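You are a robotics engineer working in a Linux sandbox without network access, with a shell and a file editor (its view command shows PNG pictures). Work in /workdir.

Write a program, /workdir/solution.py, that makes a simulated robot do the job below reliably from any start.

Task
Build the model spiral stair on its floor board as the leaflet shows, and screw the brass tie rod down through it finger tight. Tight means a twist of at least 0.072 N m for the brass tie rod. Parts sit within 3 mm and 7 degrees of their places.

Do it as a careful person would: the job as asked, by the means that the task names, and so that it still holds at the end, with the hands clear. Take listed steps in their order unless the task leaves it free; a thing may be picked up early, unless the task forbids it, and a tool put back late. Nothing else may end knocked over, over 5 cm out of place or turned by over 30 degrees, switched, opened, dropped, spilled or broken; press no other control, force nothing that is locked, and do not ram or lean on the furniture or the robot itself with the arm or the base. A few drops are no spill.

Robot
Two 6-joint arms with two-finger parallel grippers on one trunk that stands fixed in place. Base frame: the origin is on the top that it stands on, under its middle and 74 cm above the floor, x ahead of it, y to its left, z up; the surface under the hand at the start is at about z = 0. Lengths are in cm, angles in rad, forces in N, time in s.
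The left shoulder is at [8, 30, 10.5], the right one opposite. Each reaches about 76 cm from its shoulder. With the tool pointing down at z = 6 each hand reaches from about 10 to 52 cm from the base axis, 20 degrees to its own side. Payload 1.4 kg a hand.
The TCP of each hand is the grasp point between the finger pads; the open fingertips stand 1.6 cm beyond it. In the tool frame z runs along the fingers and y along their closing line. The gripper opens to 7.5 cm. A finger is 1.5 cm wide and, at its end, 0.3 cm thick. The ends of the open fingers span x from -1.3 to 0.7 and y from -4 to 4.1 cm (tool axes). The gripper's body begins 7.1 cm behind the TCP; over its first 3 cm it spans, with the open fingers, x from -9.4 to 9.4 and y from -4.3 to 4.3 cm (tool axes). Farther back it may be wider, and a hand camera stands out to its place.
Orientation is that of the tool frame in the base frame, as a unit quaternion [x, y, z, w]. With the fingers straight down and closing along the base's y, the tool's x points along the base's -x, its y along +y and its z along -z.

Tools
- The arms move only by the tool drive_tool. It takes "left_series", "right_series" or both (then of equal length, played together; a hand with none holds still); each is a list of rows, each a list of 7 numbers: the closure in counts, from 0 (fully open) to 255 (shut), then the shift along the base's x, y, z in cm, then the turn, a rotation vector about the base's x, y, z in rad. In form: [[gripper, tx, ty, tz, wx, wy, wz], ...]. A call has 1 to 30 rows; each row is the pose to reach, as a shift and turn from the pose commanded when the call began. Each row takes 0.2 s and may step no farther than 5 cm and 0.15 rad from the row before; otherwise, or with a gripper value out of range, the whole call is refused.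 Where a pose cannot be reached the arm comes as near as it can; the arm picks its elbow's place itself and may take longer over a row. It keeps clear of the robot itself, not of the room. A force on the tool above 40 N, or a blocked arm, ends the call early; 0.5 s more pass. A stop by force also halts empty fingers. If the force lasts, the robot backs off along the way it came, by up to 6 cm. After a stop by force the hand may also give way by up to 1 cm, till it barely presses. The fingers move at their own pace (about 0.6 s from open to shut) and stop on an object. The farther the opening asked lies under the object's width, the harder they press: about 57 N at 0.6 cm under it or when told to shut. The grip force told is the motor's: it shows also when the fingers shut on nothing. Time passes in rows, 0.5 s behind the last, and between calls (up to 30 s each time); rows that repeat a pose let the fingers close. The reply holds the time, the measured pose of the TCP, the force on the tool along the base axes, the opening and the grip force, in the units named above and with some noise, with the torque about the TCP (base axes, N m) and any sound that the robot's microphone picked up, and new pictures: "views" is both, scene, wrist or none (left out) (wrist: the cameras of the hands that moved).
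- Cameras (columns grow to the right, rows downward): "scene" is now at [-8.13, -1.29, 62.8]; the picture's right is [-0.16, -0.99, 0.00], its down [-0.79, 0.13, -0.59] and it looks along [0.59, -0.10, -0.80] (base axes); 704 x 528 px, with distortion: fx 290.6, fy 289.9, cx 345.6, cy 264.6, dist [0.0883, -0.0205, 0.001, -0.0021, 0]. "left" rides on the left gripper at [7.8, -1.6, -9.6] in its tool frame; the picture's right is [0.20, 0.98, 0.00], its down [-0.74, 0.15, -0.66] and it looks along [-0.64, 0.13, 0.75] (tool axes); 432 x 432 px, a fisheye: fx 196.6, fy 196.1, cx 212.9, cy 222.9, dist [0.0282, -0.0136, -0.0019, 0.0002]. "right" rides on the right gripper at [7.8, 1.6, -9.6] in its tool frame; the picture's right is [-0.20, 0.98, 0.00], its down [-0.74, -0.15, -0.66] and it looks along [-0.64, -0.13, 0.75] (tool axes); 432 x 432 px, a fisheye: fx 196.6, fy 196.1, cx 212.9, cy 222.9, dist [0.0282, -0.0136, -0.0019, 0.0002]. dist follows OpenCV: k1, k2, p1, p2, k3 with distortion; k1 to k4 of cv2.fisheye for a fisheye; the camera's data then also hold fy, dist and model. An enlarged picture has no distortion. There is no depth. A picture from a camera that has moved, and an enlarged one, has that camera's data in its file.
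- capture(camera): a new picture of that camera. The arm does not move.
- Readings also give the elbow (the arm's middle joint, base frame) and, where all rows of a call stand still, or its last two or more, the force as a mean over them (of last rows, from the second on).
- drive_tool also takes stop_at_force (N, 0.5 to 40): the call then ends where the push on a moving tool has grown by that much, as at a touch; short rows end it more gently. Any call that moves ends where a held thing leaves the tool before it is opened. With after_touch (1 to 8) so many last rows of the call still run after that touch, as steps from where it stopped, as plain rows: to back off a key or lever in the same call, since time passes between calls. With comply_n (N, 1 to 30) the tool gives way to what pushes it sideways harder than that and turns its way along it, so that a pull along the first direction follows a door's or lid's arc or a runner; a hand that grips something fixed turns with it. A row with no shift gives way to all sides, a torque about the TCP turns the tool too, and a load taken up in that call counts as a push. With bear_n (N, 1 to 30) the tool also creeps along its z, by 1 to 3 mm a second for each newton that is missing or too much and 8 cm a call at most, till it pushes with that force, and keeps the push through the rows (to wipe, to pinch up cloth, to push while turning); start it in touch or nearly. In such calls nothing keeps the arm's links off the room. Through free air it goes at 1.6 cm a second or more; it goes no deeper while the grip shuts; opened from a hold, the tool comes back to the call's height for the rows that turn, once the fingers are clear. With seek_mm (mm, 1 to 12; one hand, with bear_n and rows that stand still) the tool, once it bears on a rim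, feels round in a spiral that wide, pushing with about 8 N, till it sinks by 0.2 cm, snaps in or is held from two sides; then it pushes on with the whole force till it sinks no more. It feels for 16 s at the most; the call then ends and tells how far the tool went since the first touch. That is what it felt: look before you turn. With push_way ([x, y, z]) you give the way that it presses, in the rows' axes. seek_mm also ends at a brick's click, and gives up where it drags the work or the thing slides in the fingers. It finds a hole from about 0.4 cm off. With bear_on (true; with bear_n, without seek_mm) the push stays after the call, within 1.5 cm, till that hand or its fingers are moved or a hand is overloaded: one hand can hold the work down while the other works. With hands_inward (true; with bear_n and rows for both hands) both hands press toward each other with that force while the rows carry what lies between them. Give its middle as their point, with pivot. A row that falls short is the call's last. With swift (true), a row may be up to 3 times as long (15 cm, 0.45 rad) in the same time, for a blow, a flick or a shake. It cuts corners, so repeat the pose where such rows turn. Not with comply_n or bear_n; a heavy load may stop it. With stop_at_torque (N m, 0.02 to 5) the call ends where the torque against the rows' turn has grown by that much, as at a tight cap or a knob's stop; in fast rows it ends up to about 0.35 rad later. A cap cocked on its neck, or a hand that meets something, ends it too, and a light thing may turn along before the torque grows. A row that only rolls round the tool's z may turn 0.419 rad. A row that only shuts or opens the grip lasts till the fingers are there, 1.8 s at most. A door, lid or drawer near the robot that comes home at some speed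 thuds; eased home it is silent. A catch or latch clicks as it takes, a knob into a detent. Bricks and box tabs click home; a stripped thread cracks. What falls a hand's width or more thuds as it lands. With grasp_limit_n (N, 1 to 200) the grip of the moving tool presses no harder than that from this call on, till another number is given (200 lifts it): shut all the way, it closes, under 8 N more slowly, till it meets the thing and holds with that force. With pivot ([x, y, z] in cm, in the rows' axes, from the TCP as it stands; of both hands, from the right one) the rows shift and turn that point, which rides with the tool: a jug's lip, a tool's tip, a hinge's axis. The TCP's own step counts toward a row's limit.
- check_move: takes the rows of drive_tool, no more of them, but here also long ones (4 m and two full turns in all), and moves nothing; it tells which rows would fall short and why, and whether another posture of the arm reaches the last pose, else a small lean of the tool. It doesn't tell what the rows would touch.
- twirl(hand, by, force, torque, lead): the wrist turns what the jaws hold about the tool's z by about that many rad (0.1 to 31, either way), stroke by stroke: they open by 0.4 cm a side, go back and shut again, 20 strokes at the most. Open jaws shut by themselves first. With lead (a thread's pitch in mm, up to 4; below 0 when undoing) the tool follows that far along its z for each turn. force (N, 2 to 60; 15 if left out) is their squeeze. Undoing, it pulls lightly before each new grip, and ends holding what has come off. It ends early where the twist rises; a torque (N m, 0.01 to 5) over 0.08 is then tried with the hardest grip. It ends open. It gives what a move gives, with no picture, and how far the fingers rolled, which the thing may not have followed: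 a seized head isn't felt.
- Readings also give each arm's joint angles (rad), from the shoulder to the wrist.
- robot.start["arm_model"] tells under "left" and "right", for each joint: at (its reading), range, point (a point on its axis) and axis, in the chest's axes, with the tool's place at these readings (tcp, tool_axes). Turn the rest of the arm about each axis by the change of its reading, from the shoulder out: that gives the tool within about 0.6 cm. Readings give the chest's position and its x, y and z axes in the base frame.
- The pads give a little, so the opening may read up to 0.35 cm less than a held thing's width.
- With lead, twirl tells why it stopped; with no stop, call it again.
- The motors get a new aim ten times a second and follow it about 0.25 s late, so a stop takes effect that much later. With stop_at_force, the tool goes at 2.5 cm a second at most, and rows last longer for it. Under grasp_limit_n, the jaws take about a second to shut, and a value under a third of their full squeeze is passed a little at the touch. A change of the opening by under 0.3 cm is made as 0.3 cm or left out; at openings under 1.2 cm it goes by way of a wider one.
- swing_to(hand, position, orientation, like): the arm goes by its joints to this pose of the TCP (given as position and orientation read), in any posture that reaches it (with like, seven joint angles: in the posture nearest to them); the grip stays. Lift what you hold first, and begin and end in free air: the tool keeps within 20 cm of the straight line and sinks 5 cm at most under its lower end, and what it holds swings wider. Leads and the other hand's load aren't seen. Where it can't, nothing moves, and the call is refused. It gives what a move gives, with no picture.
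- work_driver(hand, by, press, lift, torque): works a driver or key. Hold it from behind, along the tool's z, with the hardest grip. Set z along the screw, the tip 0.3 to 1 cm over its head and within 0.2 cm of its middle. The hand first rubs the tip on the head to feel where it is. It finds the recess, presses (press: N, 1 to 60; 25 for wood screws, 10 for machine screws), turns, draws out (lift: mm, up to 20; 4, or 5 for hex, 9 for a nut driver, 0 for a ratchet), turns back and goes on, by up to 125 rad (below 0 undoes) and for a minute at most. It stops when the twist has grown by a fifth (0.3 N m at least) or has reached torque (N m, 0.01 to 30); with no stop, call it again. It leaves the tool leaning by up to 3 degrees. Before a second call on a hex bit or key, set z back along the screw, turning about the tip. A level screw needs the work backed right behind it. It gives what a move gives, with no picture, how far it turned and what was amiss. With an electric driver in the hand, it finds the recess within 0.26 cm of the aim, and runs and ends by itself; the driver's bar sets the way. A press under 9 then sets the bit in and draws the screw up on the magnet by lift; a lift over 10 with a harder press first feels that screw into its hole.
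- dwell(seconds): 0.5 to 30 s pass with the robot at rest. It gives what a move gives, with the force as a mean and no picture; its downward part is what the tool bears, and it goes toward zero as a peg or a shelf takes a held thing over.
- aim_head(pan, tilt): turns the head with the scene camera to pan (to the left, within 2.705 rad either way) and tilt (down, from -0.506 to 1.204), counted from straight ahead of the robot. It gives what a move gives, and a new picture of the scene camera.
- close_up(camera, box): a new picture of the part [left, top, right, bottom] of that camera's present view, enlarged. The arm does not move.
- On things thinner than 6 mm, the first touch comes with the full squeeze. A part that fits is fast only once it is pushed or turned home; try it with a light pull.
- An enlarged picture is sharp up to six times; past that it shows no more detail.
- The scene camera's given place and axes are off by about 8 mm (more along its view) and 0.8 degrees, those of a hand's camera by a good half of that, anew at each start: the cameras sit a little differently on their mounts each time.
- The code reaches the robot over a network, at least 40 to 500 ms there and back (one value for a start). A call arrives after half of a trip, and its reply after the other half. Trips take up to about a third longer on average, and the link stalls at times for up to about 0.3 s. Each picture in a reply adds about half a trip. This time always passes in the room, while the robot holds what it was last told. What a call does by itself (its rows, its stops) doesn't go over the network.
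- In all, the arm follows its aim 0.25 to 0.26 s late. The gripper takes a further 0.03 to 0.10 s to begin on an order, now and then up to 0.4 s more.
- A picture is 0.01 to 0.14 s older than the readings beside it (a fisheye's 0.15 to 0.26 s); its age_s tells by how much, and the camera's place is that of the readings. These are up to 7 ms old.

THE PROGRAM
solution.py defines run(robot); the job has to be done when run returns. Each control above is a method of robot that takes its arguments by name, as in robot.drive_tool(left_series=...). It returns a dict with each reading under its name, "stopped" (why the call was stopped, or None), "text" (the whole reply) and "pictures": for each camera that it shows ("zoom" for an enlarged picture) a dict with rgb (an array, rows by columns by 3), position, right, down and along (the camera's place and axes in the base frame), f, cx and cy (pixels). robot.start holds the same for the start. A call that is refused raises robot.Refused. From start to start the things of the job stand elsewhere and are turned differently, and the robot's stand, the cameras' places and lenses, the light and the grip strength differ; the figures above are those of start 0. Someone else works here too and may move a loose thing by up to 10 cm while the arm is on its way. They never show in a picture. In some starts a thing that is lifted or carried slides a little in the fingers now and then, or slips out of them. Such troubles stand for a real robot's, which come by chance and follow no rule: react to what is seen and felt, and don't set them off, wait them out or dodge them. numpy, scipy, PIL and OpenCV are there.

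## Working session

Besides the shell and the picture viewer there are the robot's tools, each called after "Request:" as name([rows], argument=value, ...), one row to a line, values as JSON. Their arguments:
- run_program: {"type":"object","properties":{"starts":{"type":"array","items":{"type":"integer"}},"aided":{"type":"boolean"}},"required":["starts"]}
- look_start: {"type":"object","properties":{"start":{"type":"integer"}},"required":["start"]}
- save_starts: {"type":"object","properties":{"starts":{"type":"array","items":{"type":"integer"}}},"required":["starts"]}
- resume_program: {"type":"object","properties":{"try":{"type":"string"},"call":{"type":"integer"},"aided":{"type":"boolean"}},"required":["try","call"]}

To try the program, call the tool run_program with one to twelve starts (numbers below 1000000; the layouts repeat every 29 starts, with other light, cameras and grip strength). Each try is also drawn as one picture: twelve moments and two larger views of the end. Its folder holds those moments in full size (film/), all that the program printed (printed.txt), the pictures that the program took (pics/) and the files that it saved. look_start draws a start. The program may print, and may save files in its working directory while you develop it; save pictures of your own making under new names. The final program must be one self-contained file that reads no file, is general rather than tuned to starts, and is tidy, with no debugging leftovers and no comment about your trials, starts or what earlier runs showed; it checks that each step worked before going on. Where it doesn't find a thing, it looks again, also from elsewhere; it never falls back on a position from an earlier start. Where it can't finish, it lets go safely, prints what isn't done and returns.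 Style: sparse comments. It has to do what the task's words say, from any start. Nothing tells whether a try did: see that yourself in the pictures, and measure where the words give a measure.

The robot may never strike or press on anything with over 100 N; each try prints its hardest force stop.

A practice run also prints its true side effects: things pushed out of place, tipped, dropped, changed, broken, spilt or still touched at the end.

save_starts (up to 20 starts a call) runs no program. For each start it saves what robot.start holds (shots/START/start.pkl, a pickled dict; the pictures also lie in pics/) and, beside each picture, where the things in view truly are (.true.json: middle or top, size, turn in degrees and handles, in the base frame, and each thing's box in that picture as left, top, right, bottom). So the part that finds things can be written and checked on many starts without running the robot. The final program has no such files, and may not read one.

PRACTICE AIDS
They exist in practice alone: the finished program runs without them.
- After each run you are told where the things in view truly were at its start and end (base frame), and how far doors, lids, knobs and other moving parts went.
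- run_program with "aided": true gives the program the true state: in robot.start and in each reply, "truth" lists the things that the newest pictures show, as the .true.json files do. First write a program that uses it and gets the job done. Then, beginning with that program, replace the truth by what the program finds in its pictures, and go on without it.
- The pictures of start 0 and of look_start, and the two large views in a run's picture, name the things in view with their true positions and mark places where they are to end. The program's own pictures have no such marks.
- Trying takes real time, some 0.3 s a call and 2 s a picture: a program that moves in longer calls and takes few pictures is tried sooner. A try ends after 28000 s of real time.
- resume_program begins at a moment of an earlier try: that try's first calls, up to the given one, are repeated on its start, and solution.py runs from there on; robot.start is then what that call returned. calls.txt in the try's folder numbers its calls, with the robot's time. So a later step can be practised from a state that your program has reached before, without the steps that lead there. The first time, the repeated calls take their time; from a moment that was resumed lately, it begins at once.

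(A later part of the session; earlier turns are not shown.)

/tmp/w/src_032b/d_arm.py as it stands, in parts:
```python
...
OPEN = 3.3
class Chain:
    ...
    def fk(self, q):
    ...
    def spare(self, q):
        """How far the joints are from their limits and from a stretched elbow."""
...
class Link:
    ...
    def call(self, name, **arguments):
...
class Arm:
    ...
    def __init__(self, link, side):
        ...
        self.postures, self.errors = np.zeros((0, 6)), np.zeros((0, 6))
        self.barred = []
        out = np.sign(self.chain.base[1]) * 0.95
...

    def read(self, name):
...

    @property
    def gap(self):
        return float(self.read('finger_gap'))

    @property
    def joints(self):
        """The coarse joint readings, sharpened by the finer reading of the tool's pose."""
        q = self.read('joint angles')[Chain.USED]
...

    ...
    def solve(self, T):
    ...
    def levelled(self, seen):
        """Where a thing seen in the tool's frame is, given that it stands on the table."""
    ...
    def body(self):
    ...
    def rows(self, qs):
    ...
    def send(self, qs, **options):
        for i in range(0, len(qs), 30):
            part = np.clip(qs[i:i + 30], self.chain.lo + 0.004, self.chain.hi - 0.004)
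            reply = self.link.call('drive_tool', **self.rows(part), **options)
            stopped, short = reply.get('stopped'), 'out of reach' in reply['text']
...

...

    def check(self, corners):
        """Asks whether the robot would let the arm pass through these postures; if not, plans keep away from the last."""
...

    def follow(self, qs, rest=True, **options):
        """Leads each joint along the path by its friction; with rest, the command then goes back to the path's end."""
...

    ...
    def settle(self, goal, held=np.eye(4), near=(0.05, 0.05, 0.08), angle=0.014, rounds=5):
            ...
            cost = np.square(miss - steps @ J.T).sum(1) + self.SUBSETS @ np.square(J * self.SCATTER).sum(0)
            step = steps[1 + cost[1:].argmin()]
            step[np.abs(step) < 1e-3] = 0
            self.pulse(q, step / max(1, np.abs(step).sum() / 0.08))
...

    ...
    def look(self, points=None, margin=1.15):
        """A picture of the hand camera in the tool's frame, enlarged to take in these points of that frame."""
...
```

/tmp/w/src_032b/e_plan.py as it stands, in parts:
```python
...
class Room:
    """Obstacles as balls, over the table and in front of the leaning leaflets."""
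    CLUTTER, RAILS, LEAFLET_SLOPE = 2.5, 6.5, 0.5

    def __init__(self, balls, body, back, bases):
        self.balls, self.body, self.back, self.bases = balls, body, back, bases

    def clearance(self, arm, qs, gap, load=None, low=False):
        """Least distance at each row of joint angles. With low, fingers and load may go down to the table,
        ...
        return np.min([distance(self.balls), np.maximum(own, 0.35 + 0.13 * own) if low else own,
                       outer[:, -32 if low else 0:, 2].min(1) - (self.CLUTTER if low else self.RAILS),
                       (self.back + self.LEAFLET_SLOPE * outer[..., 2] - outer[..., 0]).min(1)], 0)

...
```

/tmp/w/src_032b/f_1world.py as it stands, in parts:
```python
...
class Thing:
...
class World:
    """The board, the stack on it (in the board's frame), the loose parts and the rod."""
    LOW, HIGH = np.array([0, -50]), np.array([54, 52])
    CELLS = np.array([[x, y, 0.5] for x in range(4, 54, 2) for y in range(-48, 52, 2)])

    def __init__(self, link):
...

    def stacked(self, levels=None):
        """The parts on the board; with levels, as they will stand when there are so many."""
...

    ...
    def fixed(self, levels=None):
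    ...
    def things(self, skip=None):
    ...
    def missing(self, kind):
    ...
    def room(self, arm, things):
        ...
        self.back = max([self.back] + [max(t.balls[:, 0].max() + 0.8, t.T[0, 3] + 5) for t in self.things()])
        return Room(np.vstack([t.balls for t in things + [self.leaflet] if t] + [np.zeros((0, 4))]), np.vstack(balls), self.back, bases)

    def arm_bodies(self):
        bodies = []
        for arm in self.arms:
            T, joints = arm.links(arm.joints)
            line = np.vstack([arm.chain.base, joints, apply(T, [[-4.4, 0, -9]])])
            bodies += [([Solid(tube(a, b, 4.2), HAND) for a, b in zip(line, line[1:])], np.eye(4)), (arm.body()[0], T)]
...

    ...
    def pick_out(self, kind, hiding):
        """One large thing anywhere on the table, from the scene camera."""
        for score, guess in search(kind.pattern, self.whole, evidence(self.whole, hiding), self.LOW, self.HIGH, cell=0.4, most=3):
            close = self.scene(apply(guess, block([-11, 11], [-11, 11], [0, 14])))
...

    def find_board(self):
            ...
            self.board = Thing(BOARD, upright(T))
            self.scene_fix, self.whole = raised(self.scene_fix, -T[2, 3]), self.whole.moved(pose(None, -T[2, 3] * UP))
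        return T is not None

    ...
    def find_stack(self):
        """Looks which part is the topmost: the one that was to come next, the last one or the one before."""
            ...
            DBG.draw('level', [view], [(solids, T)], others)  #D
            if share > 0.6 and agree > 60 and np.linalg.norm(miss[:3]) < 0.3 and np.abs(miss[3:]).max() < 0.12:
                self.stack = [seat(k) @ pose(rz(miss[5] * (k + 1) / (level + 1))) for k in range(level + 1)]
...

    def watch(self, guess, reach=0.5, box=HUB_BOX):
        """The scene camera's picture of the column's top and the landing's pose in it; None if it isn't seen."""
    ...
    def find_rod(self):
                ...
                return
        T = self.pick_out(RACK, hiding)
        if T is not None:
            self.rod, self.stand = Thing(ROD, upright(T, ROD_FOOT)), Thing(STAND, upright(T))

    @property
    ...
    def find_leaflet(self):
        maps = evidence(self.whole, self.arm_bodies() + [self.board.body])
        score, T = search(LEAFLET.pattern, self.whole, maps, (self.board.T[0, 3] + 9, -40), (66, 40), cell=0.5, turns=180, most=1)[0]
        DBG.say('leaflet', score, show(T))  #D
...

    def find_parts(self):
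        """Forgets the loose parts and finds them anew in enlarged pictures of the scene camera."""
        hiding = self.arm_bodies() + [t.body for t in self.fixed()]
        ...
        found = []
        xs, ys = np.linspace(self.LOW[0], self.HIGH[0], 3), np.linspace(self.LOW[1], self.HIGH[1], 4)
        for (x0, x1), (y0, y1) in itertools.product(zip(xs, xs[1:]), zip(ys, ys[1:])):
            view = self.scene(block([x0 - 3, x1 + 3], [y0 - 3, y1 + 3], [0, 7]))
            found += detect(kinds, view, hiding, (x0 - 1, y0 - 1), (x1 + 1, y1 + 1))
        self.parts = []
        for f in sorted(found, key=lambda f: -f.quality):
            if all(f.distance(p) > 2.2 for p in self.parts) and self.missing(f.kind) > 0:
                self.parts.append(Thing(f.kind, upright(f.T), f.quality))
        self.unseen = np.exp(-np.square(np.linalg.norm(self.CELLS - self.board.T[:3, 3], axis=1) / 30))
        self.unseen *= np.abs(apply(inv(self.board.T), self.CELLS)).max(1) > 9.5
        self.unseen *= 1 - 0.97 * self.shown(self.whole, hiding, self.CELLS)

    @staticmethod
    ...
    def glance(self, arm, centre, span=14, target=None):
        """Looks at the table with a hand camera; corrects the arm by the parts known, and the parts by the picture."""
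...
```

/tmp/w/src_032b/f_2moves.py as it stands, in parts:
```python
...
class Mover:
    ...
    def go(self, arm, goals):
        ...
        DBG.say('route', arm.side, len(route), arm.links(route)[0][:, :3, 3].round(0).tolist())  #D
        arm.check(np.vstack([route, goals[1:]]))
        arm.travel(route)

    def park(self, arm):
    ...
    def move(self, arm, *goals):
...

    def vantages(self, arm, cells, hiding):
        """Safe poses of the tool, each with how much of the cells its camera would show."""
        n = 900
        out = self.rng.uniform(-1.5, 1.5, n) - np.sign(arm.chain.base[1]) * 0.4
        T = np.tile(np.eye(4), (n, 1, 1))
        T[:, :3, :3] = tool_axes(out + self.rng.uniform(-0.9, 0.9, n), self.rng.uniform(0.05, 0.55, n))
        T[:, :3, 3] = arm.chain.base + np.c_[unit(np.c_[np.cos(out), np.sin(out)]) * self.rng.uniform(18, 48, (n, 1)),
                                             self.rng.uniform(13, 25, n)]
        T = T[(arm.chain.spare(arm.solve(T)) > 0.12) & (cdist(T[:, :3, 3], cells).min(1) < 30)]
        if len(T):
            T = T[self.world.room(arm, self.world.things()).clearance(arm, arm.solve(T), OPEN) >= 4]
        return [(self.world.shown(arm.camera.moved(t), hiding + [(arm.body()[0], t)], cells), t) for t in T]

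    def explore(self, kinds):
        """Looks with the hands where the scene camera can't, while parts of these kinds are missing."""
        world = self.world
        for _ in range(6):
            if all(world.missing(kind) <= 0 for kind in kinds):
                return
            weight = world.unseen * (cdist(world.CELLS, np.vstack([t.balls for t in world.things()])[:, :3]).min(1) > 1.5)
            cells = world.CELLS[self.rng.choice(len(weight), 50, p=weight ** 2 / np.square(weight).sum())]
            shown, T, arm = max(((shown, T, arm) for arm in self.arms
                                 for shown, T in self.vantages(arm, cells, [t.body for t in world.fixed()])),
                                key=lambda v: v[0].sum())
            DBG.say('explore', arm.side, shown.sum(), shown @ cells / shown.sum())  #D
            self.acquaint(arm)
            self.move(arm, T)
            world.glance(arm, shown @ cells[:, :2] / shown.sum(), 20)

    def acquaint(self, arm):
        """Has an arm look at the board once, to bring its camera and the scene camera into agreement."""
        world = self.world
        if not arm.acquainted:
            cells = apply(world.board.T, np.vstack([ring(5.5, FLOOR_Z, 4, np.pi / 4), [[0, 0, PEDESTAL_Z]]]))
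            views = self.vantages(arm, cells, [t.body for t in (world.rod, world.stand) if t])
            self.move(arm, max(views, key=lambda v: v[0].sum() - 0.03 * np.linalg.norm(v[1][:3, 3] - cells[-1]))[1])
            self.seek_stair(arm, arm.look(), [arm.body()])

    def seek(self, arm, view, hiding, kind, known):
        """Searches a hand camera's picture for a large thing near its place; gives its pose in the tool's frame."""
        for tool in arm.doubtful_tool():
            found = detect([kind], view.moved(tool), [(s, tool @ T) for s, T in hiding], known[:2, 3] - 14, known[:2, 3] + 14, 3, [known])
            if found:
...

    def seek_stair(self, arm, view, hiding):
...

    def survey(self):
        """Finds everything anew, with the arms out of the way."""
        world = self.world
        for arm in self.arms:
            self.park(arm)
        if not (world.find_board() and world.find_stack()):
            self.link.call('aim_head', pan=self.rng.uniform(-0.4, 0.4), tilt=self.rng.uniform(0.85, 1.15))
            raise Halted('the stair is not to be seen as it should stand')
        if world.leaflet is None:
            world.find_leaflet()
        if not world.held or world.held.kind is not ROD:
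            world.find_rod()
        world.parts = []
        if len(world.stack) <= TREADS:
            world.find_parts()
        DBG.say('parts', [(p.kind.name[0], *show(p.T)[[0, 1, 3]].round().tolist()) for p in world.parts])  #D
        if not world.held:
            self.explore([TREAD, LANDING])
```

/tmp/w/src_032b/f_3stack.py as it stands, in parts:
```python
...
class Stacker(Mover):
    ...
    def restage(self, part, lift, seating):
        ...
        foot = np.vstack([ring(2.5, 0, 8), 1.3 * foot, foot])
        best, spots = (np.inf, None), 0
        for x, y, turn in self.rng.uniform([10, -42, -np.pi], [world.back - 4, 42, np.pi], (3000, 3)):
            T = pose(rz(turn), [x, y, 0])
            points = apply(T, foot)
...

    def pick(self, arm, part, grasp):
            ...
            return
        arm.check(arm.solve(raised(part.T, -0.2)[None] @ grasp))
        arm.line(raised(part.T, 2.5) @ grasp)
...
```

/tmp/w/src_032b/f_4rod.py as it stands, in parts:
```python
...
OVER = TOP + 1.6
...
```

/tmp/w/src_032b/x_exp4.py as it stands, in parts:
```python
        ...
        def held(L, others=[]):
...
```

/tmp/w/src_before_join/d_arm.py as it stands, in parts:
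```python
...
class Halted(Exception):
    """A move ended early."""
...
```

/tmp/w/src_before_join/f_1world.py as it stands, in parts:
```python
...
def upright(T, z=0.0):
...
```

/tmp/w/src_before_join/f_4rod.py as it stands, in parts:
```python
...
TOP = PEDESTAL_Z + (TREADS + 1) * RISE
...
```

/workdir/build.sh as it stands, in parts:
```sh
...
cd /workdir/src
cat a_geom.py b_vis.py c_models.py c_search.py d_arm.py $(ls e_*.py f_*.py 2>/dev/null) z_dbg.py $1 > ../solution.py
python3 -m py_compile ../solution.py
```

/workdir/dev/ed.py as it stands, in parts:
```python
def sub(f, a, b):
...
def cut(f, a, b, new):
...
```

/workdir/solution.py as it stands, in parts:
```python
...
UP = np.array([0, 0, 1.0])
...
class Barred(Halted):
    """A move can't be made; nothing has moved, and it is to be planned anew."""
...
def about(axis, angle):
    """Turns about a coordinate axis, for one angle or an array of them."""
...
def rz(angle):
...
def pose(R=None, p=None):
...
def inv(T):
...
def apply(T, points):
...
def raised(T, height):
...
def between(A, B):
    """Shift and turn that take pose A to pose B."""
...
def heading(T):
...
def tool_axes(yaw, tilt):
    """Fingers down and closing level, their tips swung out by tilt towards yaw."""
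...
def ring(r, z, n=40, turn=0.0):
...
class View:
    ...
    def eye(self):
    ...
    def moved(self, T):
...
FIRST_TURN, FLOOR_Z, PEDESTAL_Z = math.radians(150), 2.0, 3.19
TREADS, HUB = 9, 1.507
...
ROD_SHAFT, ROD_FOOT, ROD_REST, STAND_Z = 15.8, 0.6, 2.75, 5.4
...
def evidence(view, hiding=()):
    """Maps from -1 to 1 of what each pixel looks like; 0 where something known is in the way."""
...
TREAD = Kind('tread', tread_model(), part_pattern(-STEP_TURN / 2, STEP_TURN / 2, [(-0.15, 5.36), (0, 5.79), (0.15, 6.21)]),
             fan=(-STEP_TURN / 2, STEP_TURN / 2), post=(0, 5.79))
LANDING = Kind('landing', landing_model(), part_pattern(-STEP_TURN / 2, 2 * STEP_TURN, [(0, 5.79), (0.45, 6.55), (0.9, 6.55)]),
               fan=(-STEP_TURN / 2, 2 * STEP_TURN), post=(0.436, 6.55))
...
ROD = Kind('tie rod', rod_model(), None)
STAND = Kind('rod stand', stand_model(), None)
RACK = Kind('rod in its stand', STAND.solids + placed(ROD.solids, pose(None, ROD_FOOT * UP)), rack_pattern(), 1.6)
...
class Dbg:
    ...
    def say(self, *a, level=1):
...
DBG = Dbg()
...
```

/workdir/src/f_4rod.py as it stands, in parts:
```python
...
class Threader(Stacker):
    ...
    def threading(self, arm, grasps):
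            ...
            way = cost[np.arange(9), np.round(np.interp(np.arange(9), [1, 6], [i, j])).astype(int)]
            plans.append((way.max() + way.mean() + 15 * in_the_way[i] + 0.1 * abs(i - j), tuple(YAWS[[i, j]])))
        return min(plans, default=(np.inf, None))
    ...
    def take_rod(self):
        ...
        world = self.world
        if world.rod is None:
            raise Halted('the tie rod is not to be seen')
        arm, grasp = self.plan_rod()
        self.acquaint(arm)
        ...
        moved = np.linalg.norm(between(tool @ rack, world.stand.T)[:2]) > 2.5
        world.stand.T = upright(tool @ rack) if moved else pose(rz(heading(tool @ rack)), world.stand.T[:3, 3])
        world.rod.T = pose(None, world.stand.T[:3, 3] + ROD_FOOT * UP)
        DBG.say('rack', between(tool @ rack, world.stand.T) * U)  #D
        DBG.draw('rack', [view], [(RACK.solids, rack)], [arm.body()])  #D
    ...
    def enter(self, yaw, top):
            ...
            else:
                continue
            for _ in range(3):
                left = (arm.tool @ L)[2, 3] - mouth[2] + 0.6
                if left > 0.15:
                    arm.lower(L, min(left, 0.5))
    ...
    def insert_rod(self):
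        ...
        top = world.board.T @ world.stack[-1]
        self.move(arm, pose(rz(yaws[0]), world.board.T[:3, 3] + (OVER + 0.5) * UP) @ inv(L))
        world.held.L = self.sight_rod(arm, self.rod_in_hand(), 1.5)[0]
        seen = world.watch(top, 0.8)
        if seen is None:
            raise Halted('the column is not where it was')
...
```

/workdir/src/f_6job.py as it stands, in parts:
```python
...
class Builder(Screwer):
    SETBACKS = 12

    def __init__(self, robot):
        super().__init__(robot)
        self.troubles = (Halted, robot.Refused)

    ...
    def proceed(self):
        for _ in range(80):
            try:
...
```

```bash
cd /workdir && python3 - <<'E'
exec(open('/workdir/dev/ed.py').read())
# ---- arm
f='d_arm.py'
sub(f,'''        for i in range(0, len(qs), 30):
            part = np.clip(qs[i:i + 30], self.chain.lo + 0.004, self.chain.hi - 0.004)
''','''        qs = np.vstack([self.aim, np.clip(qs, self.chain.lo + 0.004, self.chain.hi - 0.004)])
        T = self.chain.fk(qs)
        steps = np.linalg.norm(np.reshape([between(A, B) for A, B in zip(T, T[1:])], (-1, 2, 3)), axis=2) / [4.5, 0.135]
        qs = np.vstack([np.linspace(a, b, 2 + int(step.max()))[1:] for a, b, step in zip(qs, qs[1:], steps)])
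        for part in np.split(qs, range(30, len(qs), 30)):
''')
cut(f,'    def check(self, corners):','    def follow(','''    def check(self, corners, play=0.0):
        """Asks whether the robot would let the arm pass through these postures, and stray from the last by some play;
        if not, plans keep away from that one."""
        corners = [self.aim] + list(corners)
        qs = np.vstack([np.linspace(a, b, 1 + min(4, 20 // len(corners)))[1:] for a, b in zip(corners, corners[1:])])
        strays = np.r_[np.diag([0.04, 0.025, 0.025, 0.04, 0.04, 0])[:5], -np.diag([0.04, 0.025, 0.025, 0.04, 0.04, 0])[:5]]
        qs = np.vstack([qs, np.clip(qs[-1] + play * self.caution * strays, self.chain.lo, self.chain.hi)])
        text = self.link.call('check_move', **self.rows(qs))['text']
        if 'would meet' in text:
            DBG.say('check', len(qs), text[:160].replace('\\n', ' | '))  #D
            self.barred.append(corners[-1])
            raise Barred('the robot is in its own way')

''')
sub(f,"self.barred = []","self.barred, self.caution = [], 1.0")
sub(f,'''@ self.SUBSETS''' if False else '''            step = steps[1 + cost[1:].argmin()]
''','''            cost += 1e6 * ((steps < 0) & (q + steps < self.chain.lo) | (steps > 0) & (q + steps > self.chain.hi)).any(1)
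            step = steps[1 + cost[1:].argmin()]
''')
# ---- room
f='e_plan.py'
sub(f,'''    """Obstacles as balls, over the table and in front of the leaning leaflets."""
    CLUTTER, RAILS, LEAFLET_SLOPE = 2.5, 6.5, 0.5

    def __init__(self, balls, body, back, bases):
        self.balls, self.body, self.back, self.bases = balls, body, back, bases
''','''    """Obstacles as balls, over a floor that things not yet seen may reach up to, and in front of the leaning leaflets."""
    CLUTTER, LEAFLET_SLOPE = 2.5, 0.5

    def __init__(self, balls, body, floor, back, bases):
        self.balls, self.body, self.floor, self.back, self.bases = balls, body, floor, back, bases
''')
sub(f,"self.CLUTTER if low else self.RAILS","self.CLUTTER if low else self.floor")
# ---- world
f='f_1world.py'
sub(f,'''    LOW, HIGH = np.array([0, -50]), np.array([54, 52])
    CELLS = np.array([[x, y, 0.5] for x in range(4, 54, 2) for y in range(-48, 52, 2)])
''','''    CELLS = np.array([[x, y, 0.5] for x in range(4, 54, 2) for y in range(-84, 86, 2)])
''')
sub(f,'''    def stacked(self, levels=None):''','''    @property
    def area(self):
        """The corners of the table's part that is to be searched."""
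        middle, half = (self.board.T[1, 3], 48) if self.board else (0, 56)
        return np.array([[0, middle - half], [54, middle + half]])

    def stacked(self, levels=None):''')
sub(f,'''        return Room(np.vstack([t.balls for t in things + [self.leaflet] if t] + [np.zeros((0, 4))]), np.vstack(balls), self.back, bases)
''','''        obstacles = np.vstack([t.balls for t in things + [self.leaflet] if t] + [np.zeros((0, 4))])
        return Room(obstacles, np.vstack(balls), 6.5 if self.stand or not self.missing(ROD) else 18.6, self.back, bases)
''')
sub(f,"evidence(self.whole, hiding), self.LOW, self.HIGH, cell=0.4","evidence(self.whole, hiding), *self.area, cell=0.4")
sub(f,'''            self.scene_fix, self.whole = raised(self.scene_fix, -T[2, 3]), self.whole.moved(pose(None, -T[2, 3] * UP))
''','''            level = self.board.T @ inv(T)
            self.scene_fix, self.whole = level @ self.scene_fix, self.whole.moved(level)
''')
sub(f,"if share > 0.6 and agree > 60 and np.linalg.norm(miss[:3]) < 0.3 and","if share > 0.5 and agree > 60 and np.linalg.norm(miss[:3]) < 0.35 and")
sub(f,'''        T = self.pick_out(RACK, hiding)
        if T is not None:
            self.rod, self.stand = Thing(ROD, upright(T, ROD_FOOT)), Thing(STAND, upright(T))
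''','''        T, self.stand = self.pick_out(RACK, hiding), None if len(self.stack) <= TREADS else self.stand
        if T is not None:
            self.put_rack(T)

    def put_rack(self, T):
        self.rod, self.stand = Thing(ROD, upright(T, ROD_FOOT)), Thing(STAND, upright(T))
''')
sub(f,"(self.board.T[0, 3] + 9, -40), (66, 40), cell=0.5","self.board.T[:2, 3] + [9, -36], (66, self.board.T[1, 3] + 36), cell=0.5")
sub(f,'''        xs, ys = np.linspace(self.LOW[0], self.HIGH[0], 3), np.linspace(self.LOW[1], self.HIGH[1], 4)
''','''        xs, ys = np.linspace(*self.area[:, 0], 3), np.linspace(*self.area[:, 1], 4)
''')
sub(f,'''        self.unseen = np.exp(-np.square(np.linalg.norm(self.CELLS - self.board.T[:3, 3], axis=1) / 30))
        self.unseen *= np.abs(apply(inv(self.board.T), self.CELLS)).max(1) > 9.5
        self.unseen *= 1 - 0.97 * self.shown(self.whole, hiding, self.CELLS)
''','''
    def find_things(self):
        """Finds the rod and the loose parts anew, and weighs where those that aren't found may be."""
        before = np.array([t.T[:3, 3] for t in self.things()])
        self.find_rod()
        self.parts = []
        if len(self.stack) <= TREADS:
            self.find_parts()
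        self.unseen = np.exp(-np.square(np.linalg.norm(self.CELLS - self.board.T[:3, 3], axis=1) / 32))
        self.unseen *= np.abs(apply(inv(self.board.T), self.CELLS)).max(1) > 9.5
        self.unseen *= 1 + 4 * (cdist(self.CELLS[:, :2], before[:, :2]).min(1) < 3)
        self.unseen *= 1 - 0.97 * self.shown(self.whole, self.arm_bodies() + [t.body for t in self.fixed()], self.CELLS)
''')
sub(f,'''        self.parts = []
        for f in sorted(found''','''        for f in sorted(found''')
sub(f,'''"""Forgets the loose parts and finds them anew in enlarged pictures of the scene camera."""''','''"""Finds the loose parts in enlarged pictures of the scene camera."""''')
# ---- moves
f='f_2moves.py'
sub(f,"arm.check(np.vstack([route, goals[1:]]))","arm.check(np.vstack([route, goals[1:]]), len(goals) > 1)")
cut(f,'    def vantages(self','    def seek(self','''    def vantages(self, arm, cells, hiding):
        """Safe poses of the tool, each with how much of the cells its camera would show."""
        room, n = self.world.room(arm, self.world.things()), 900
        out = self.rng.uniform(-1.6, 1.6, n)
        T = np.tile(np.eye(4), (n, 1, 1))
        T[:, :3, :3] = tool_axes(out + self.rng.uniform(-0.9, 0.9, n), self.rng.uniform(0.05, 0.55, n))
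        T[:, :3, 3] = arm.chain.base + np.c_[np.c_[np.cos(out), np.sin(out)] * self.rng.uniform(18, 48, (n, 1)),
                                             self.rng.uniform(room.floor + 5, 27, n)]
        T = T[(arm.chain.spare(arm.solve(T)) > 0.12) & (cdist(T[:, :3, 3], cells).min(1) < 36)]
        if len(T):
            T = T[room.clearance(arm, arm.solve(T), OPEN) >= 3.5]
        return [(self.world.shown(arm.camera.moved(t), hiding + [(arm.body()[0], t)], cells), t, arm) for t in T]

    def explore(self):
        """Looks with the hands where the scene camera can't, while anything is missing."""
        world = self.world
        for _ in range(8):
            if all(world.missing(kind) <= 0 for kind in (TREAD, LANDING, ROD)):
                return
            weight = world.unseen * (cdist(world.CELLS, np.vstack([t.balls for t in world.things()])[:, :3]).min(1) > 1.5)
            cells = world.CELLS[self.rng.choice(len(weight), 50, p=weight ** 2 / np.square(weight).sum())]
            views = [v for arm in self.arms for v in self.vantages(arm, cells, [t.body for t in world.fixed()])]
            shown, T, arm = max(views, key=lambda v: v[0].sum())
            centre = (shown + 1e-6) @ cells / (shown + 1e-6).sum()
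            DBG.say('explore', arm.side, shown.sum(), centre, T[:3, 3])  #D
            with contextlib.suppress(Barred):
                self.acquaint(arm)
                self.move(arm, T)
                world.glance(arm, centre[:2], 20)
                if world.missing(ROD):
                    self.spot_rack(arm, centre)

    def spot_rack(self, arm, centre):
        view = arm.look()
        with contextlib.suppress(Halted):
            rack = self.seek(arm, view, [arm.body()], RACK, pose(None, centre * [1, 1, 0]), 22)
            self.world.put_rack(arm.levelled(rack))
            DBG.say('spotted rack', show(self.world.stand.T), show(arm.tool @ rack))  #D
            DBG.draw('rack', [view], [(RACK.solids, rack)], [arm.body()])  #D

    def acquaint(self, arm):
        """Has an arm look at the board once, to bring its camera and the scene camera into agreement."""
        world = self.world
        if not arm.acquainted:
            cells = apply(world.board.T, np.vstack([ring(5.5, FLOOR_Z, 4, np.pi / 4), [[0, 0, PEDESTAL_Z]]]))
            views = self.vantages(arm, cells, [t.body for t in (world.rod, world.stand) if t])
            self.move(arm, max(views, key=lambda v: v[0].sum() - 0.03 * np.linalg.norm(v[1][:3, 3] - cells[-1]))[1])
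            self.seek_stair(arm, arm.look(), [arm.body()])

''')
sub(f,"def seek(self, arm, view, hiding, kind, known):","def seek(self, arm, view, hiding, kind, known, span=14):")
sub(f,"known[:2, 3] - 14, known[:2, 3] + 14, 3, [known])","known[:2, 3] - span, known[:2, 3] + span, 3, [known])")
cut(f,'    def survey(self):',None,'''    def survey(self):
        """Finds everything anew, with the arms out of the way."""
        world = self.world
        for arm in self.arms:
            self.park(arm)
        if not (world.find_board() and world.find_stack()):
            self.look_elsewhere('the stair is not to be seen as it should stand')
        if world.leaflet is None:
            world.find_leaflet()
        if not world.held:
            world.find_things()
            DBG.say('parts', [(p.kind.name[0], *show(p.T)[[0, 1, 3]].round().tolist()) for p in world.parts])  #D
            self.explore()
            if world.rod is None:
                self.look_elsewhere('the tie rod is not to be seen')

    def look_elsewhere(self, trouble):
        self.link.call('aim_head', pan=self.rng.uniform(-0.4, 0.4), tilt=self.rng.uniform(0.85, 1.15))
        raise Halted(trouble)
''')
# ---- stacking
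f='f_3stack.py'
sub(f,'''            for arm in self.arms:
                arm.barred.clear()
''','''            for arm in self.arms:
                arm.barred, arm.caution = [], arm.caution * 0.5
''')
sub(f,'''        best, spots = (np.inf, None), 0
        for x, y, turn in self.rng.uniform([10, -42, -np.pi], [world.back - 4, 42, np.pi], (3000, 3)):
''','''        best, spots, hiding = (np.inf, None), 0, world.arm_bodies()
        for x, y, turn in self.rng.uniform([10, world.area[0, 1] + 8, -np.pi], [world.back - 4, world.area[1, 1] - 8, np.pi], (3000, 3)):
''')
sub(f,'''                continue
            there = self.lifting''','''                continue
            if world.shown(view, hiding, T[None, :3, 3])[0] < 1:
                continue
            there = self.lifting''')
sub(f,"arm.check(arm.solve(raised(part.T, -0.2)[None] @ grasp))","arm.check(arm.solve(part.T[None] @ grasp), 0.7)")
# ---- rod
f='f_4rod.py'
sub(f,"15 * in_the_way[i] + 0.1 * abs(i - j)","15 * in_the_way[i] + 3 * in_the_way[j] + 0.1 * abs(i - j)")
sub(f,'''        if world.rod is None:
            raise Halted('the tie rod is not to be seen')
        arm, grasp = self.plan_rod()''','''        arm, grasp = self.plan_rod()''')
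sub(f,'''        world.stand.T = upright(tool @ rack) if moved else pose(rz(heading(tool @ rack)), world.stand.T[:3, 3])
        world.rod.T = pose(None, world.stand.T[:3, 3] + ROD_FOOT * UP)
''','''        world.put_rack(tool @ rack if moved else pose(rz(heading(tool @ rack)), world.stand.T[:3, 3]))
''')
sub(f,"Thing(ROD, upright(T, ROD_FOOT))","x") if False else None
sub(f,'''        self.move(arm, pose(rz(yaws[0]), world.board.T[:3, 3] + (OVER + 0.5) * UP) @ inv(L))
        world.held.L = self.sight_rod(arm, self.rod_in_hand(), 1.5)[0]
        seen = world.watch(top, 0.8)
''','''        earlier = world.watch(top, 0.8)
        over = [pose(rz(yaws[0]) @ about(1, -lean), world.board.T[:3, 3] + (TOP + 2.1) * UP) @ inv(L) for lean in (0, 0.07, 0.14)]
        self.move(arm, max(over, key=lambda T: min(arm.chain.spare(arm.solve(T)), 0.08)))
        world.held.L = self.sight_rod(arm, self.rod_in_hand(), 1.5)[0]
        seen = world.watch(top, 0.8) or earlier
''')
sub('f_1world.py',"self.rod, self.stand = Thing(ROD, upright(T, ROD_FOOT)), Thing(STAND, upright(T))","self.rod, self.stand = Thing(ROD, pose(None, [T[0, 3], T[1, 3], ROD_FOOT])), Thing(STAND, upright(T))")
# ---- job
f='f_6job.py'
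sub(f,"self.troubles = (Halted, robot.Refused)","self.troubles = (Halted, robot.Refused, ValueError)")
sub(f,"for _ in range(80):","for _ in range(250):")
sub(f,"SETBACKS = 12","SETBACKS = 16")
E
grep -n "OVER\|RAILS\|\.LOW\|\.HIGH" src/[a-f]_*.py; cat src/x_full.py build.sh; ./build.sh x_full.py && python3 dev/undef.py solution.py | grep -v "unused local"
```

```text
def run(robot):
    DBG.patience = 6
    def action(b):
        print(b.work()); b.withdraw()
    guarded(robot, action)
#!/bin/bash
# usage: build.sh [experiment file]
cd /workdir/src
cat a_geom.py b_vis.py c_models.py c_search.py d_arm.py $(ls e_*.py f_*.py 2>/dev/null) z_dbg.py $1 > ../solution.py
python3 -m py_compile ../solution.py
unused globals ['Grasps', 'Resumed', 'load_state', 'os', 'run']
unused methods []
```

```bash
cd /workdir && python3 - <<'E'
exec(open('/workdir/dev/ed.py').read())
sub('f_1world.py',"        T, self.stand = self.pick_out(RACK, hiding), None if len(self.stack) <= TREADS else self.stand\n","        T = self.pick_out(RACK, hiding)\n")
sub('f_1world.py',"6.5 if self.stand or not self.missing(ROD) else 18.6","18.6 if self.missing(ROD) else 6.5")
sub('d_arm.py','''        strays = np.r_[np.diag([0.04, 0.025, 0.025, 0.04, 0.04, 0])[:5], -np.diag([0.04, 0.025, 0.025, 0.04, 0.04, 0])[:5]]
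        qs = np.vstack([qs, np.clip(qs[-1] + play * self.caution * strays, self.chain.lo, self.chain.hi)])
''','''        strays = play * self.caution * np.diag([0.04, 0.025, 0.025, 0.04, 0.04, 0])[:5]
        qs = np.clip(np.vstack([qs, qs[-1] + strays, qs[-1] - strays]), self.chain.lo, self.chain.hi)
''')
E
./build.sh x_full.py && python3 dev/undef.py solution.py | grep -v "unused local"
```

```text
unused globals ['Grasps', 'Resumed', 'load_state', 'os', 'run']
unused methods []
```

Request:
run_program(starts=[12,15,16,18], aided=true)

```text
start 12: the program ran to its end; ended at 718 s after 454 calls; force stops 0; side effects: stair rod is still touched; picture: runs/034_start12/film.png
truly, at the start (base frame, cm): stair floor board middle [38.9, 24.4, 3.2], turned -9.0 degrees; stair tread middle [38.8, 56.7, 3.3], turned 171.0 degrees; stair tread middle [13.9, 14.5, 3.3], turned 51.0 degrees; stair tread middle [28.6, 56.1, 3.3], turned 174.0 degrees; stair tread middle [20.9, 29.6, 3.3], turned 55.0 degrees; stair tread middle [35.7, 42.7, 3.3], turned 19.0 degrees; stair tread middle [31.2, 2.9, 3.3], turned 90.0 degrees; stair tread middle [45.3, 40.3, 3.3], turned 85.0 degrees; stair tread middle [16.5, -0.8, 3.3], turned -103.0 degrees; stair tread middle [10.8, 48.8, 3.3], turned -146.0 degrees; stair landing middle [42.8, 7.7, 3.4], turned -180.0 degrees; brass tie rod middle [25.4, 49.1, 9.6], turned 90.0 degrees; red doll t-shirt middle [35.8, -27.8, 2.0], its own corners (two of the hem, then the upper outer ends) [[31.4, -25.7, 0.1], [34.6, -26.1, 0.2], [29.6, -24.8, 0.3], [38.9, -33.2, 0.1]], the middle of its top edge [36.6, -20.9, 0.2], 28% lying open; leaflet middle [62.0, 20.1, 13.3], turned -89.0 degrees; folded red doll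 t-shirt middle [35.3, -62.7, 1.0], turned -91.0 degrees; folded red doll t-shirt middle [34.5, -63.0, 3.0], turned -89.0 degrees
truly, at the end (base frame, cm): stair floor board middle [38.9, 24.4, 3.2], turned -9.0 degrees; stair tread middle [39.2, 26.9, 16.9], turned 81.0 degrees; stair tread middle [37.2, 22.4, 6.5], turned -129.0 degrees; stair tread middle [37.9, 26.8, 18.4], turned 111.0 degrees; stair tread middle [39.7, 22.0, 9.5], turned -69.0 degrees; stair tread middle [41.3, 24.0, 12.4], turned -9.0 degrees; stair tread middle [41.2, 25.3, 13.9], turned 21.0 degrees; stair tread middle [40.4, 26.4, 15.4], turned 51.0 degrees; stair tread middle [40.8, 22.8, 10.9], turned -39.0 degrees; stair tread middle [38.4, 21.8, 8.0], turned -99.0 degrees; stair landing middle [35.6, 24.5, 20.0], turned 141.0 degrees; brass tie rod middle [22.2, 50.8, 16.6], turned 125.0 degrees; folded red doll t-shirt middle [34.5, -63.0, 3.0], turned -89.0 degrees; brick panel pack middle [24.5, 65.0, 0.8], turned -10.0 degrees; folded red doll t-shirt middle [35.3, -62.7, 1.0], turned -91.0 degrees; fire log pack middle [35.0, 65.0, 0.9], turned -82.0 degrees
truly, parts that move: brown card box right back ear turns from 90 (shut) to 0 (open) degrees: 0 at the start, 0 to 0 on the way, 0 at the end; brown card box right side turns from 90 (shut) to 0 (open) degrees: -0 at the start, -0 to -0 on the way, -0 at the end; brown card box right front ear turns from 90 (shut) to 0 (open) degrees: -0 at the start, -0 to -0 on the way, -0 at the end; brown card box right lid wing turns from 90 (shut) to 0 (open) degrees: 0 at the start, 0 to 0 on the way, 0 at the end; brown card box lid turns from 90 (shut) to 0 (open) degrees: -0 at the start, -0 to -0 on the way, -0 at the end
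ERR KeyboardInterrupt()
real 1012 cpu 64 stack 10 tight False ['the column is out of reach', 'the column is out of reach', 'the column is out of reach', 'the column is out of reach', 'the column is out of reach', 'the column is out of reach']

start 15: the program ran to its end; ended at 1315 s after 812 calls; force stops 0; side effects: none; picture: runs/034_start15/film.png
truly, at the start (base frame, cm): stair floor board middle [29.7, 13.8, 3.2], turned -97.0 degrees; stair tread middle [43.6, 27.8, 3.3], turned -82.0 degrees; stair tread middle [10.8, -0.4, 3.3], turned -99.0 degrees; stair tread middle [34.3, 29.2, 3.3], turned -41.0 degrees; stair tread middle [44.1, 9.7, 3.3], turned -100.0 degrees; stair tread middle [5.4, 17.1, 3.3], turned -176.0 degrees; stair tread middle [32.7, -5.8, 3.3], turned 86.0 degrees; stair tread middle [32.3, -16.9, 3.3], turned 176.0 degrees; stair tread middle [25.0, 29.6, 3.3], turned -54.0 degrees; stair landing middle [50.0, -6.0, 3.4], turned -102.0 degrees; brass tie rod middle [25.4, 39.1, 9.6], turned 90.0 degrees; red doll t-shirt middle [35.8, -37.8, 2.0], its own corners (two of the hem, then the upper outer ends) [[31.4, -35.7, 0.1], [34.6, -36.1, 0.2], [29.6, -34.8, 0.3], [38.9, -43.2, 0.1]], the middle of its top edge [36.6, -30.9, 0.2], 28% lying open; leaflet middle [62.4, 14.0, 13.3], turned -90.0 degrees; fire log pack middle [35.0, 55.0, 0.9], turned -82.0 degrees; brick panel pack middle [24.5, 55.0, 0.8], turned -10.0 degrees; brown card box right lid wing middle [32.5, 65.9, 0.2], turned to 0.0 degrees (shut 90.0, open 0.0)
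truly, at the end (base frame, cm): stair floor board middle [29.7, 13.8, 3.2], turned -97.0 degrees; stair tread middle [30.6, 11.4, 14.0], turned -68.0 degrees; stair tread middle [31.7, 12.2, 15.5], turned -38.0 degrees; stair tread middle [29.3, 11.2, 12.5], turned -97.0 degrees; stair tread middle [27.3, 12.7, 9.5], turned -157.0 degrees; stair tread middle [32.1, 14.7, 18.5], turned 21.0 degrees; stair tread middle [27.1, 14.1, 8.0], turned 173.0 degrees; stair tread middle [32.2, 13.4, 17.0], turned -9.0 degrees; stair tread middle [28.1, 11.7, 11.0], turned -127.0 degrees; stair tread middle [27.6, 15.3, 6.5], turned 143.0 degrees; stair landing middle [29.9, 17.0, 20.0], turned 50.0 degrees; brass tie rod middle [29.7, 13.8, 11.3], turned 13.0 degrees; brick panel pack middle [24.5, 55.0, 0.8], turned -10.0 degrees; brown card box right back ear middle [23.8, 64.8, 0.2], turned to 0.0 degrees (shut 90.0, open 0.0); fire log pack middle [35.0, 55.0, 0.9], turned -82.0 degrees; brown card box right side middle [14.8, 64.8, 0.2], turned to -0.0 degrees (shut 90.0, open 0.0)
truly, parts that move: brown card box right lid wing turns from 90 (shut) to 0 (open) degrees: 0 at the start, 0 to 0 on the way, 0 at the end; brown card box right back ear turns from 90 (shut) to 0 (open) degrees: 0 at the start, 0 to 0 on the way, 0 at the end; brown card box right side turns from 90 (shut) to 0 (open) degrees: -0 at the start, -0 to -0 on the way, -0 at the end
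None
real 2423 cpu 230 stack 10 tight True []

start 16: the program ran to its end; ended at 729 s after 568 calls; force stops 0; side effects: none; picture: runs/034_start16/film.png
truly, at the start (base frame, cm): stair floor board middle [31.4, 33.4, 3.2], turned -85.0 degrees; stair tread middle [14.6, 23.1, 3.3], turned 20.0 degrees; stair tread middle [35.0, 4.5, 3.3], turned 134.0 degrees; stair tread middle [9.7, 52.4, 3.3], turned 169.0 degrees; stair tread middle [32.7, 13.3, 3.3], turned -18.0 degrees; stair tread middle [20.9, 50.8, 3.3], turned -74.0 degrees; stair tread middle [12.0, 14.7, 3.3], turned -177.0 degrees; stair tread middle [27.4, 50.0, 3.3], turned -87.0 degrees; stair tread middle [44.8, 26.9, 3.3], turned 92.0 degrees; stair tread middle [41.8, 49.0, 3.3], turned 55.0 degrees; stair landing middle [22.6, 6.3, 3.4], turned 71.0 degrees; brass tie rod middle [25.4, 59.1, 9.6], turned 90.0 degrees; red doll t-shirt middle [35.8, -17.8, 2.0], its own corners (two of the hem, then the upper outer ends) [[31.4, -15.7, 0.1], [34.6, -16.1, 0.2], [29.6, -14.8, 0.3], [38.9, -23.2, 0.1]], the middle of its top edge [36.6, -10.9, 0.2], 28% lying open; leaflet middle [62.4, 34.0, 13.3], turned -90.0 degrees; folded red doll t-shirt middle [34.5, -53.0, 3.0], turned -89.0 degrees; folded red doll t-shirt middle [35.3, -52.7, 1.0], turned -91.0 degrees
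truly, at the end (base frame, cm): stair floor board middle [31.4, 33.4, 3.2], turned -85.0 degrees; stair tread middle [33.7, 32.3, 15.4], turned -26.0 degrees; stair tread middle [30.2, 31.1, 10.9], turned -115.0 degrees; stair tread middle [34.0, 33.6, 16.9], turned 4.0 degrees; stair tread middle [34.5, 21.7, 3.5], turned 147.0 degrees; stair tread middle [29.2, 32.0, 9.5], turned -145.0 degrees; stair tread middle [28.8, 33.3, 8.0], turned -175.0 degrees; stair tread middle [31.6, 30.9, 12.4], turned -85.0 degrees; stair tread middle [29.0, 34.6, 6.5], turned 155.0 degrees; stair tread middle [32.9, 31.3, 13.9], turned -55.0 degrees; stair landing middle [22.6, 6.3, 3.4], turned 71.0 degrees; brass tie rod middle [25.4, 59.1, 9.6], turned 90.0 degrees; folded red doll t-shirt middle [34.5, -53.0, 3.0], turned -89.0 degrees; leaflet middle [62.4, 34.0, 13.3], turned -90.0 degrees; folded red doll t-shirt middle [35.3, -52.7, 1.0], turned -91.0 degrees; fire log pack middle [35.0, 75.0, 0.9], turned -82.0 degrees
truly, parts that move: brown card box right lid wing turns from 90 (shut) to 0 (open) degrees: 0 at the start, 0 to 0 on the way, 0 at the end; brown card box right front ear turns from 90 (shut) to 0 (open) degrees: -0 at the start, -0 to -0 on the way, -0 at the end; brown card box right side turns from 90 (shut) to 0 (open) degrees: -0 at the start, -0 to -0 on the way, -0 at the end; brown card box right back ear turns from 90 (shut) to 0 (open) degrees: 0 at the start, 0 to 0 on the way, 0 at the end
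ERR KeyboardInterrupt()
real 895 cpu 93 stack 8 tight False ['stopped in row 6 (left hand): the held thing left ', 'stopped in row 6 (left hand): the held thing left ', 'stopped in row 9 (left hand): the held thing left ', 'no tread is to be seen', 'no tread is to be seen', 'no tread is to be seen']

start 18: the program ran to its end; ended at 1158 s after 706 calls; force stops 0; side effects: none; picture: runs/034_start18/film.png
truly, at the start (base frame, cm): stair floor board middle [29.8, 16.9, 3.2], turned -83.0 degrees; stair tread middle [9.6, 42.3, 3.3], turned -10.0 degrees; stair tread middle [27.3, -1.5, 3.3], turned 150.0 degrees; stair tread middle [43.6, 58.0, 3.3], turned 122.0 degrees; stair tread middle [11.8, 7.9, 3.3], turned -151.0 degrees; stair tread middle [35.5, 41.7, 3.3], turned 169.0 degrees; stair tread middle [14.1, 21.3, 3.3], turned 70.0 degrees; stair tread middle [34.4, 34.2, 3.3], turned 150.0 degrees; stair tread middle [46.4, 18.1, 3.3], turned 71.0 degrees; stair tread middle [25.0, 35.9, 3.3], turned 40.0 degrees; stair landing middle [37.5, -3.9, 3.4], turned -68.0 degrees; brass tie rod middle [25.4, 49.1, 9.6], turned 90.0 degrees; red doll t-shirt middle [35.8, -27.8, 2.0], its own corners (two of the hem, then the upper outer ends) [[31.4, -25.7, 0.1], [34.6, -26.1, 0.2], [29.6, -24.8, 0.3], [38.9, -33.2, 0.1]], the middle of its top edge [36.6, -20.9, 0.2], 28% lying open; leaflet middle [62.7, 32.1, 13.3], turned -91.0 degrees; folded red doll t-shirt middle [35.3, -62.7, 1.0], turned -91.0 degrees; folded red doll t-shirt middle [34.5, -63.0, 3.0], turned -89.0 degrees
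truly, at the end (base frame, cm): stair floor board middle [29.8, 16.9, 3.2], turned -83.0 degrees; stair tread middle [30.0, 14.3, 12.5], turned -86.0 degrees; stair tread middle [27.7, 15.4, 9.5], turned -145.0 degrees; stair tread middle [32.4, 17.0, 17.0], turned 2.0 degrees; stair tread middle [31.2, 14.7, 14.0], turned -56.0 degrees; stair tread middle [32.0, 18.3, 18.4], turned 31.0 degrees; stair tread middle [27.2, 16.6, 8.0], turned -174.0 degrees; stair tread middle [28.7, 14.5, 11.0], turned -115.0 degrees; stair tread middle [27.4, 18.0, 6.5], turned 156.0 degrees; stair tread middle [32.1, 15.7, 15.5], turned -27.0 degrees; stair landing middle [29.4, 20.1, 20.0], turned 61.0 degrees; brass tie rod middle [29.8, 16.9, 11.3], turned 7.0 degrees; brick panel pack middle [24.5, 65.0, 0.8], turned -10.0 degrees; folded red doll t-shirt middle [34.5, -63.0, 3.0], turned -89.0 degrees; folded red doll t-shirt middle [35.3, -62.7, 1.0], turned -91.0 degrees; fire log pack middle [35.0, 65.0, 0.9], turned -82.0 degrees
truly, parts that move: brown card box right back ear turns from 90 (shut) to 0 (open) degrees: 0 at the start, 0 to 0 on the way, 0 at the end; brown card box right side turns from 90 (shut) to 0 (open) degrees: -0 at the start, -0 to -0 on the way, -0 at the end; brown card box right front ear turns from 90 (shut) to 0 (open) degrees: -0 at the start, -0 to -0 on the way, -0 at the end; brown card box right lid wing turns from 90 (shut) to 0 (open) degrees: 0 at the start, 0 to 0 on the way, 0 at the end
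None
real 2276 cpu 101 stack 10 tight True []
```

```bash
cd /workdir; grep -E "rod plan|threading|rod held|gripped rod|SETBACK|rack|\] rod " runs/034_start12/log.txt | cut -c1-200 | head -12; echo; grep -E "SETBACK|BARRED|CHOSE|STOPPED|explore|spotted|parts \[|SEATED|new part" runs/034_start16/log.txt | cut -c1-170 | head -60
```

```text
[17 22s] rod in its stand [24.49 49.21  0.11 90.15 -0.39  0.38] 1.457
[393 640s] rod plan 14.472 left tilt 0.75 yaw 20.0
[396 645s] rack [-3.22  3.57  0.25  1.63 -0.65  0.  ]
[398 645s] rod [ 3.76  1.58 -4.04 -0.71  1.52  3.04] 0.925
[405 660s] gripped rod 1.48 19.5
[409 663s] rod held [-0.94 -0.81  2.23  0.46 -0.71 -0.23] 0.933 1.48
[409 663s] threading inf None
[409 663s] SETBACK the column is out of reach insert_rod:2134 < advance:2295 < proceed:2318 < work:2338
[418 672s] rod held [-0.43  1.18  0.39  3.06 -0.27  3.56] 0.915 1.47
[418 672s] threading inf None
[418 672s] SETBACK the column is out of reach insert_rod:2134 < advance:2295 < proceed:2318 < work:2338
[427 682s] rod held [-0.02 -0.11 -0.09  3.27 -0.02  3.66] 0.891 1.47

[25 18s] parts [('t', 40.0, 48.0, 55.0), ('t', 37.0, 3.0, 135.0), ('l', 23.0, 4.0, 72.0), ('t', 26.0, 53.0, -87.0), ('t', 30.0, 15.0, -18.0), ('t', 14.0, 15.0, -177.0), (
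[25 18s] explore left 11.368 [18.89 48.94  0.5 ] [20.06 45.35 24.43]
[32 30s] new part tread [ 19.43  53.73   0.   -73.69   0.     0.  ] 1.798
[33 30s] spotted rack [ 24.75  61.12   0.   -89.86   0.     0.  ] [ 24.76  59.64  -0.15 -89.86  -0.01   2.08]
[33 30s] CHOSE left tread [44.58 25.06  0.   93.04  0.    0.  ] grasp yaw -120.0 tilt 0.28 False
[72 75s] SEATED 0 0.301
[74 80s] CHOSE left tread [  14.3    15.24    0.   -176.55    0.      0.  ] grasp yaw 168.0 tilt 0.42 False
[103 113s] SEATED 1 -0.23
[104 116s] CHOSE left tread [ 36.56   3.41   0.   135.07   0.     0.  ] grasp yaw 156.0 tilt 0.28 False
[119 139s] STOPPED stopped in row 6 (left hand): the held thing left the tool; the commanded pose is now the measured one
[120 140s] SETBACK stopped in row 6 (left hand): the held thing left the tool; the commanded pose is now the measured one send:812 < follow:848 < line:870 < pick:1717 < s
[137 149s] parts [('t', 40.0, 48.0, 55.0), ('t', 27.0, 53.0, -87.0), ('l', 23.0, 4.0, 72.0), ('t', 37.0, 4.0, 142.0), ('t', 30.0, 15.0, -18.0), ('t', 12.0, 23.0, 20.0), (
[137 149s] explore left 24.716 [14.68 52.62  0.5 ] [13.88 52.35 24.06]
[140 157s] new part tread [ 11.69  52.22   0.   169.84   0.     0.  ] 1.686
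[141 157s] spotted rack [ 25.13  61.27   0.   -90.16   0.     0.  ] [ 24.97  59.83  -0.54 -90.16   0.23   2.01]
[141 157s] CHOSE left tread [ 19.56  53.81   0.   -74.27   0.     0.  ] grasp yaw 180.0 tilt 0.42 False
[172 194s] SEATED 2 -0.071
[173 197s] CHOSE left tread [ 36.64   4.25   0.   142.45   0.     0.  ] grasp yaw 156.0 tilt 0.28 False
[205 236s] SEATED 3 0.745
[206 239s] CHOSE left tread [ 26.58  53.11   0.   -87.25   0.     0.  ] grasp yaw 84.0 tilt 0.42 False
[241 280s] SEATED 4 -0.757
[242 283s] CHOSE left tread [39.68 47.58  0.   55.36  0.    0.  ] grasp yaw 12.0 tilt 0.28 False
[273 320s] SEATED 5 -0.092
[274 323s] CHOSE left tread [11.8  22.77  0.   20.14  0.    0.  ] grasp yaw 12.0 tilt 0.28 False
[275 323s] BARRED check:837 < go:1460 < move:1471 < pick:1682 < step:1891 < advance:2289 < proceed:2318
[275 323s] CHOSE left tread [11.8  22.77  0.   20.14  0.    0.  ] grasp yaw -0.0 tilt 0.28 False
[276 323s] BARRED check:837 < go:1460 < move:1471 < pick:1682 < step:1891 < advance:2289 < proceed:2318
[276 323s] CHOSE left tread [11.8  22.77  0.   20.14  0.    0.  ] grasp yaw 12.0 tilt 0.14 False
[277 323s] BARRED check:837 < go:1460 < move:1471 < pick:1682 < step:1891 < advance:2289 < proceed:2318
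[277 323s] CHOSE left tread [11.8  22.77  0.   20.14  0.    0.  ] grasp yaw -0.0 tilt 0.14 False
[278 323s] BARRED check:837 < go:1460 < move:1471 < pick:1682 < step:1891 < advance:2289 < proceed:2318
[278 323s] CHOSE left tread [11.8  22.77  0.   20.14  0.    0.  ] grasp yaw 24.0 tilt 0.14 False
[279 323s] BARRED check:837 < go:1460 < move:1471 < pick:1682 < step:1891 < advance:2289 < proceed:2318
[282 333s] CHOSE left tread [11.8  22.77  0.   20.14  0.    0.  ] grasp yaw -90.0 tilt 0.0 [ 13.89   1.43   0.   -62.96   0.     0.  ]
[305 376s] CHOSE left tread [ 13.89   1.43   0.   -62.96   0.     0.  ] grasp yaw 24.0 tilt 0.42 False
[318 396s] STOPPED stopped in row 6 (left hand): the held thing left the tool; the commanded pose is now the measured one
[319 397s] SETBACK stopped in row 6 (left hand): the held thing left the tool; the commanded pose is now the measured one send:812 < follow:848 < line:870 < pick:1717 < s
[336 407s] parts [('l', 23.0, 4.0, 72.0), ('t', 30.0, 15.0, -18.0), ('t', 16.0, -4.0, -67.0)]
[336 407s] explore left 26.725 [11.49 52.14  0.5 ] [ 7.22 54.39 23.81]
[339 414s] new part tread [ 11.92  52.56   0.   170.19   0.     0.  ] 1.743
[340 414s] spotted rack [  25.8    61.21    0.   -179.96    0.      0.  ] [  25.35   60.01   -0.18 -179.96    0.63    1.7 ]
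[340 414s] CHOSE left tread [ 15.79  -3.64   0.   -67.47   0.     0.  ] grasp yaw 12.0 tilt 0.42 False
[375 460s] SEATED 6 -0.195
[376 463s] CHOSE left tread [ 30.01  14.84   0.   -17.72   0.     0.  ] grasp yaw -24.0 tilt 0.42 False
[388 480s] STOPPED stopped in row 9 (left hand): the held thing left the tool; the commanded pose is now the measured one
[389 480s] SETBACK stopped in row 9 (left hand): the held thing left the tool; the commanded pose is now the measured one send:812 < follow:848 < line:870 < pick:1717 < s
[406 490s] parts [('l', 23.0, 4.0, 72.0)]
[406 490s] explore left 15.844 [13.57 51.71  0.5 ] [21.25 49.97 24.59]
[409 497s] new part tread [ 11.64  52.21   0.   170.19   0.     0.  ] 1.758
[410 497s] spotted rack [ 24.86  61.39   0.   -89.97   0.     0.  ] [ 24.94  59.84  -0.51 -89.97  -0.11   2.12]
[410 497s] explore left 16.104 [44.87 34.99  0.5 ] [47.29 23.87 13.33]
[413 502s] explore left 21.996 [11.84 45.93  0.5 ] [12.83 48.64 11.87]
[416 509s] explore left 14.439 [17.12 68.48  0.5 ] [12.97 65.29 13.65]
[419 512s] explore right 16.577 [12.99 26.97  0.5 ] [19.23 12.93 14.01]
[427 531s] explore left 13.888 [41.49 39.39  0.5 ] [47.29 35.16 13.86]
[432 543s] explore left 12.859 [22.56 39.73  0.5 ] [23.1  43.38 15.13]
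[435 548s] explore left 10.662 [34.29 59.35  0.5 ] [33.26 56.7  12.41]
[438 552s] CHOSE left tread [ 11.64  52.21   0.   170.19   0.     0.  ] grasp yaw -36.0 tilt 0.42 False
[474 599s] SEATED 7 -0.643
[475 602s] SETBACK no tread is to be seen choose:1634 < step:1889 < advance:2289 < proceed:2318 < work:2338
```

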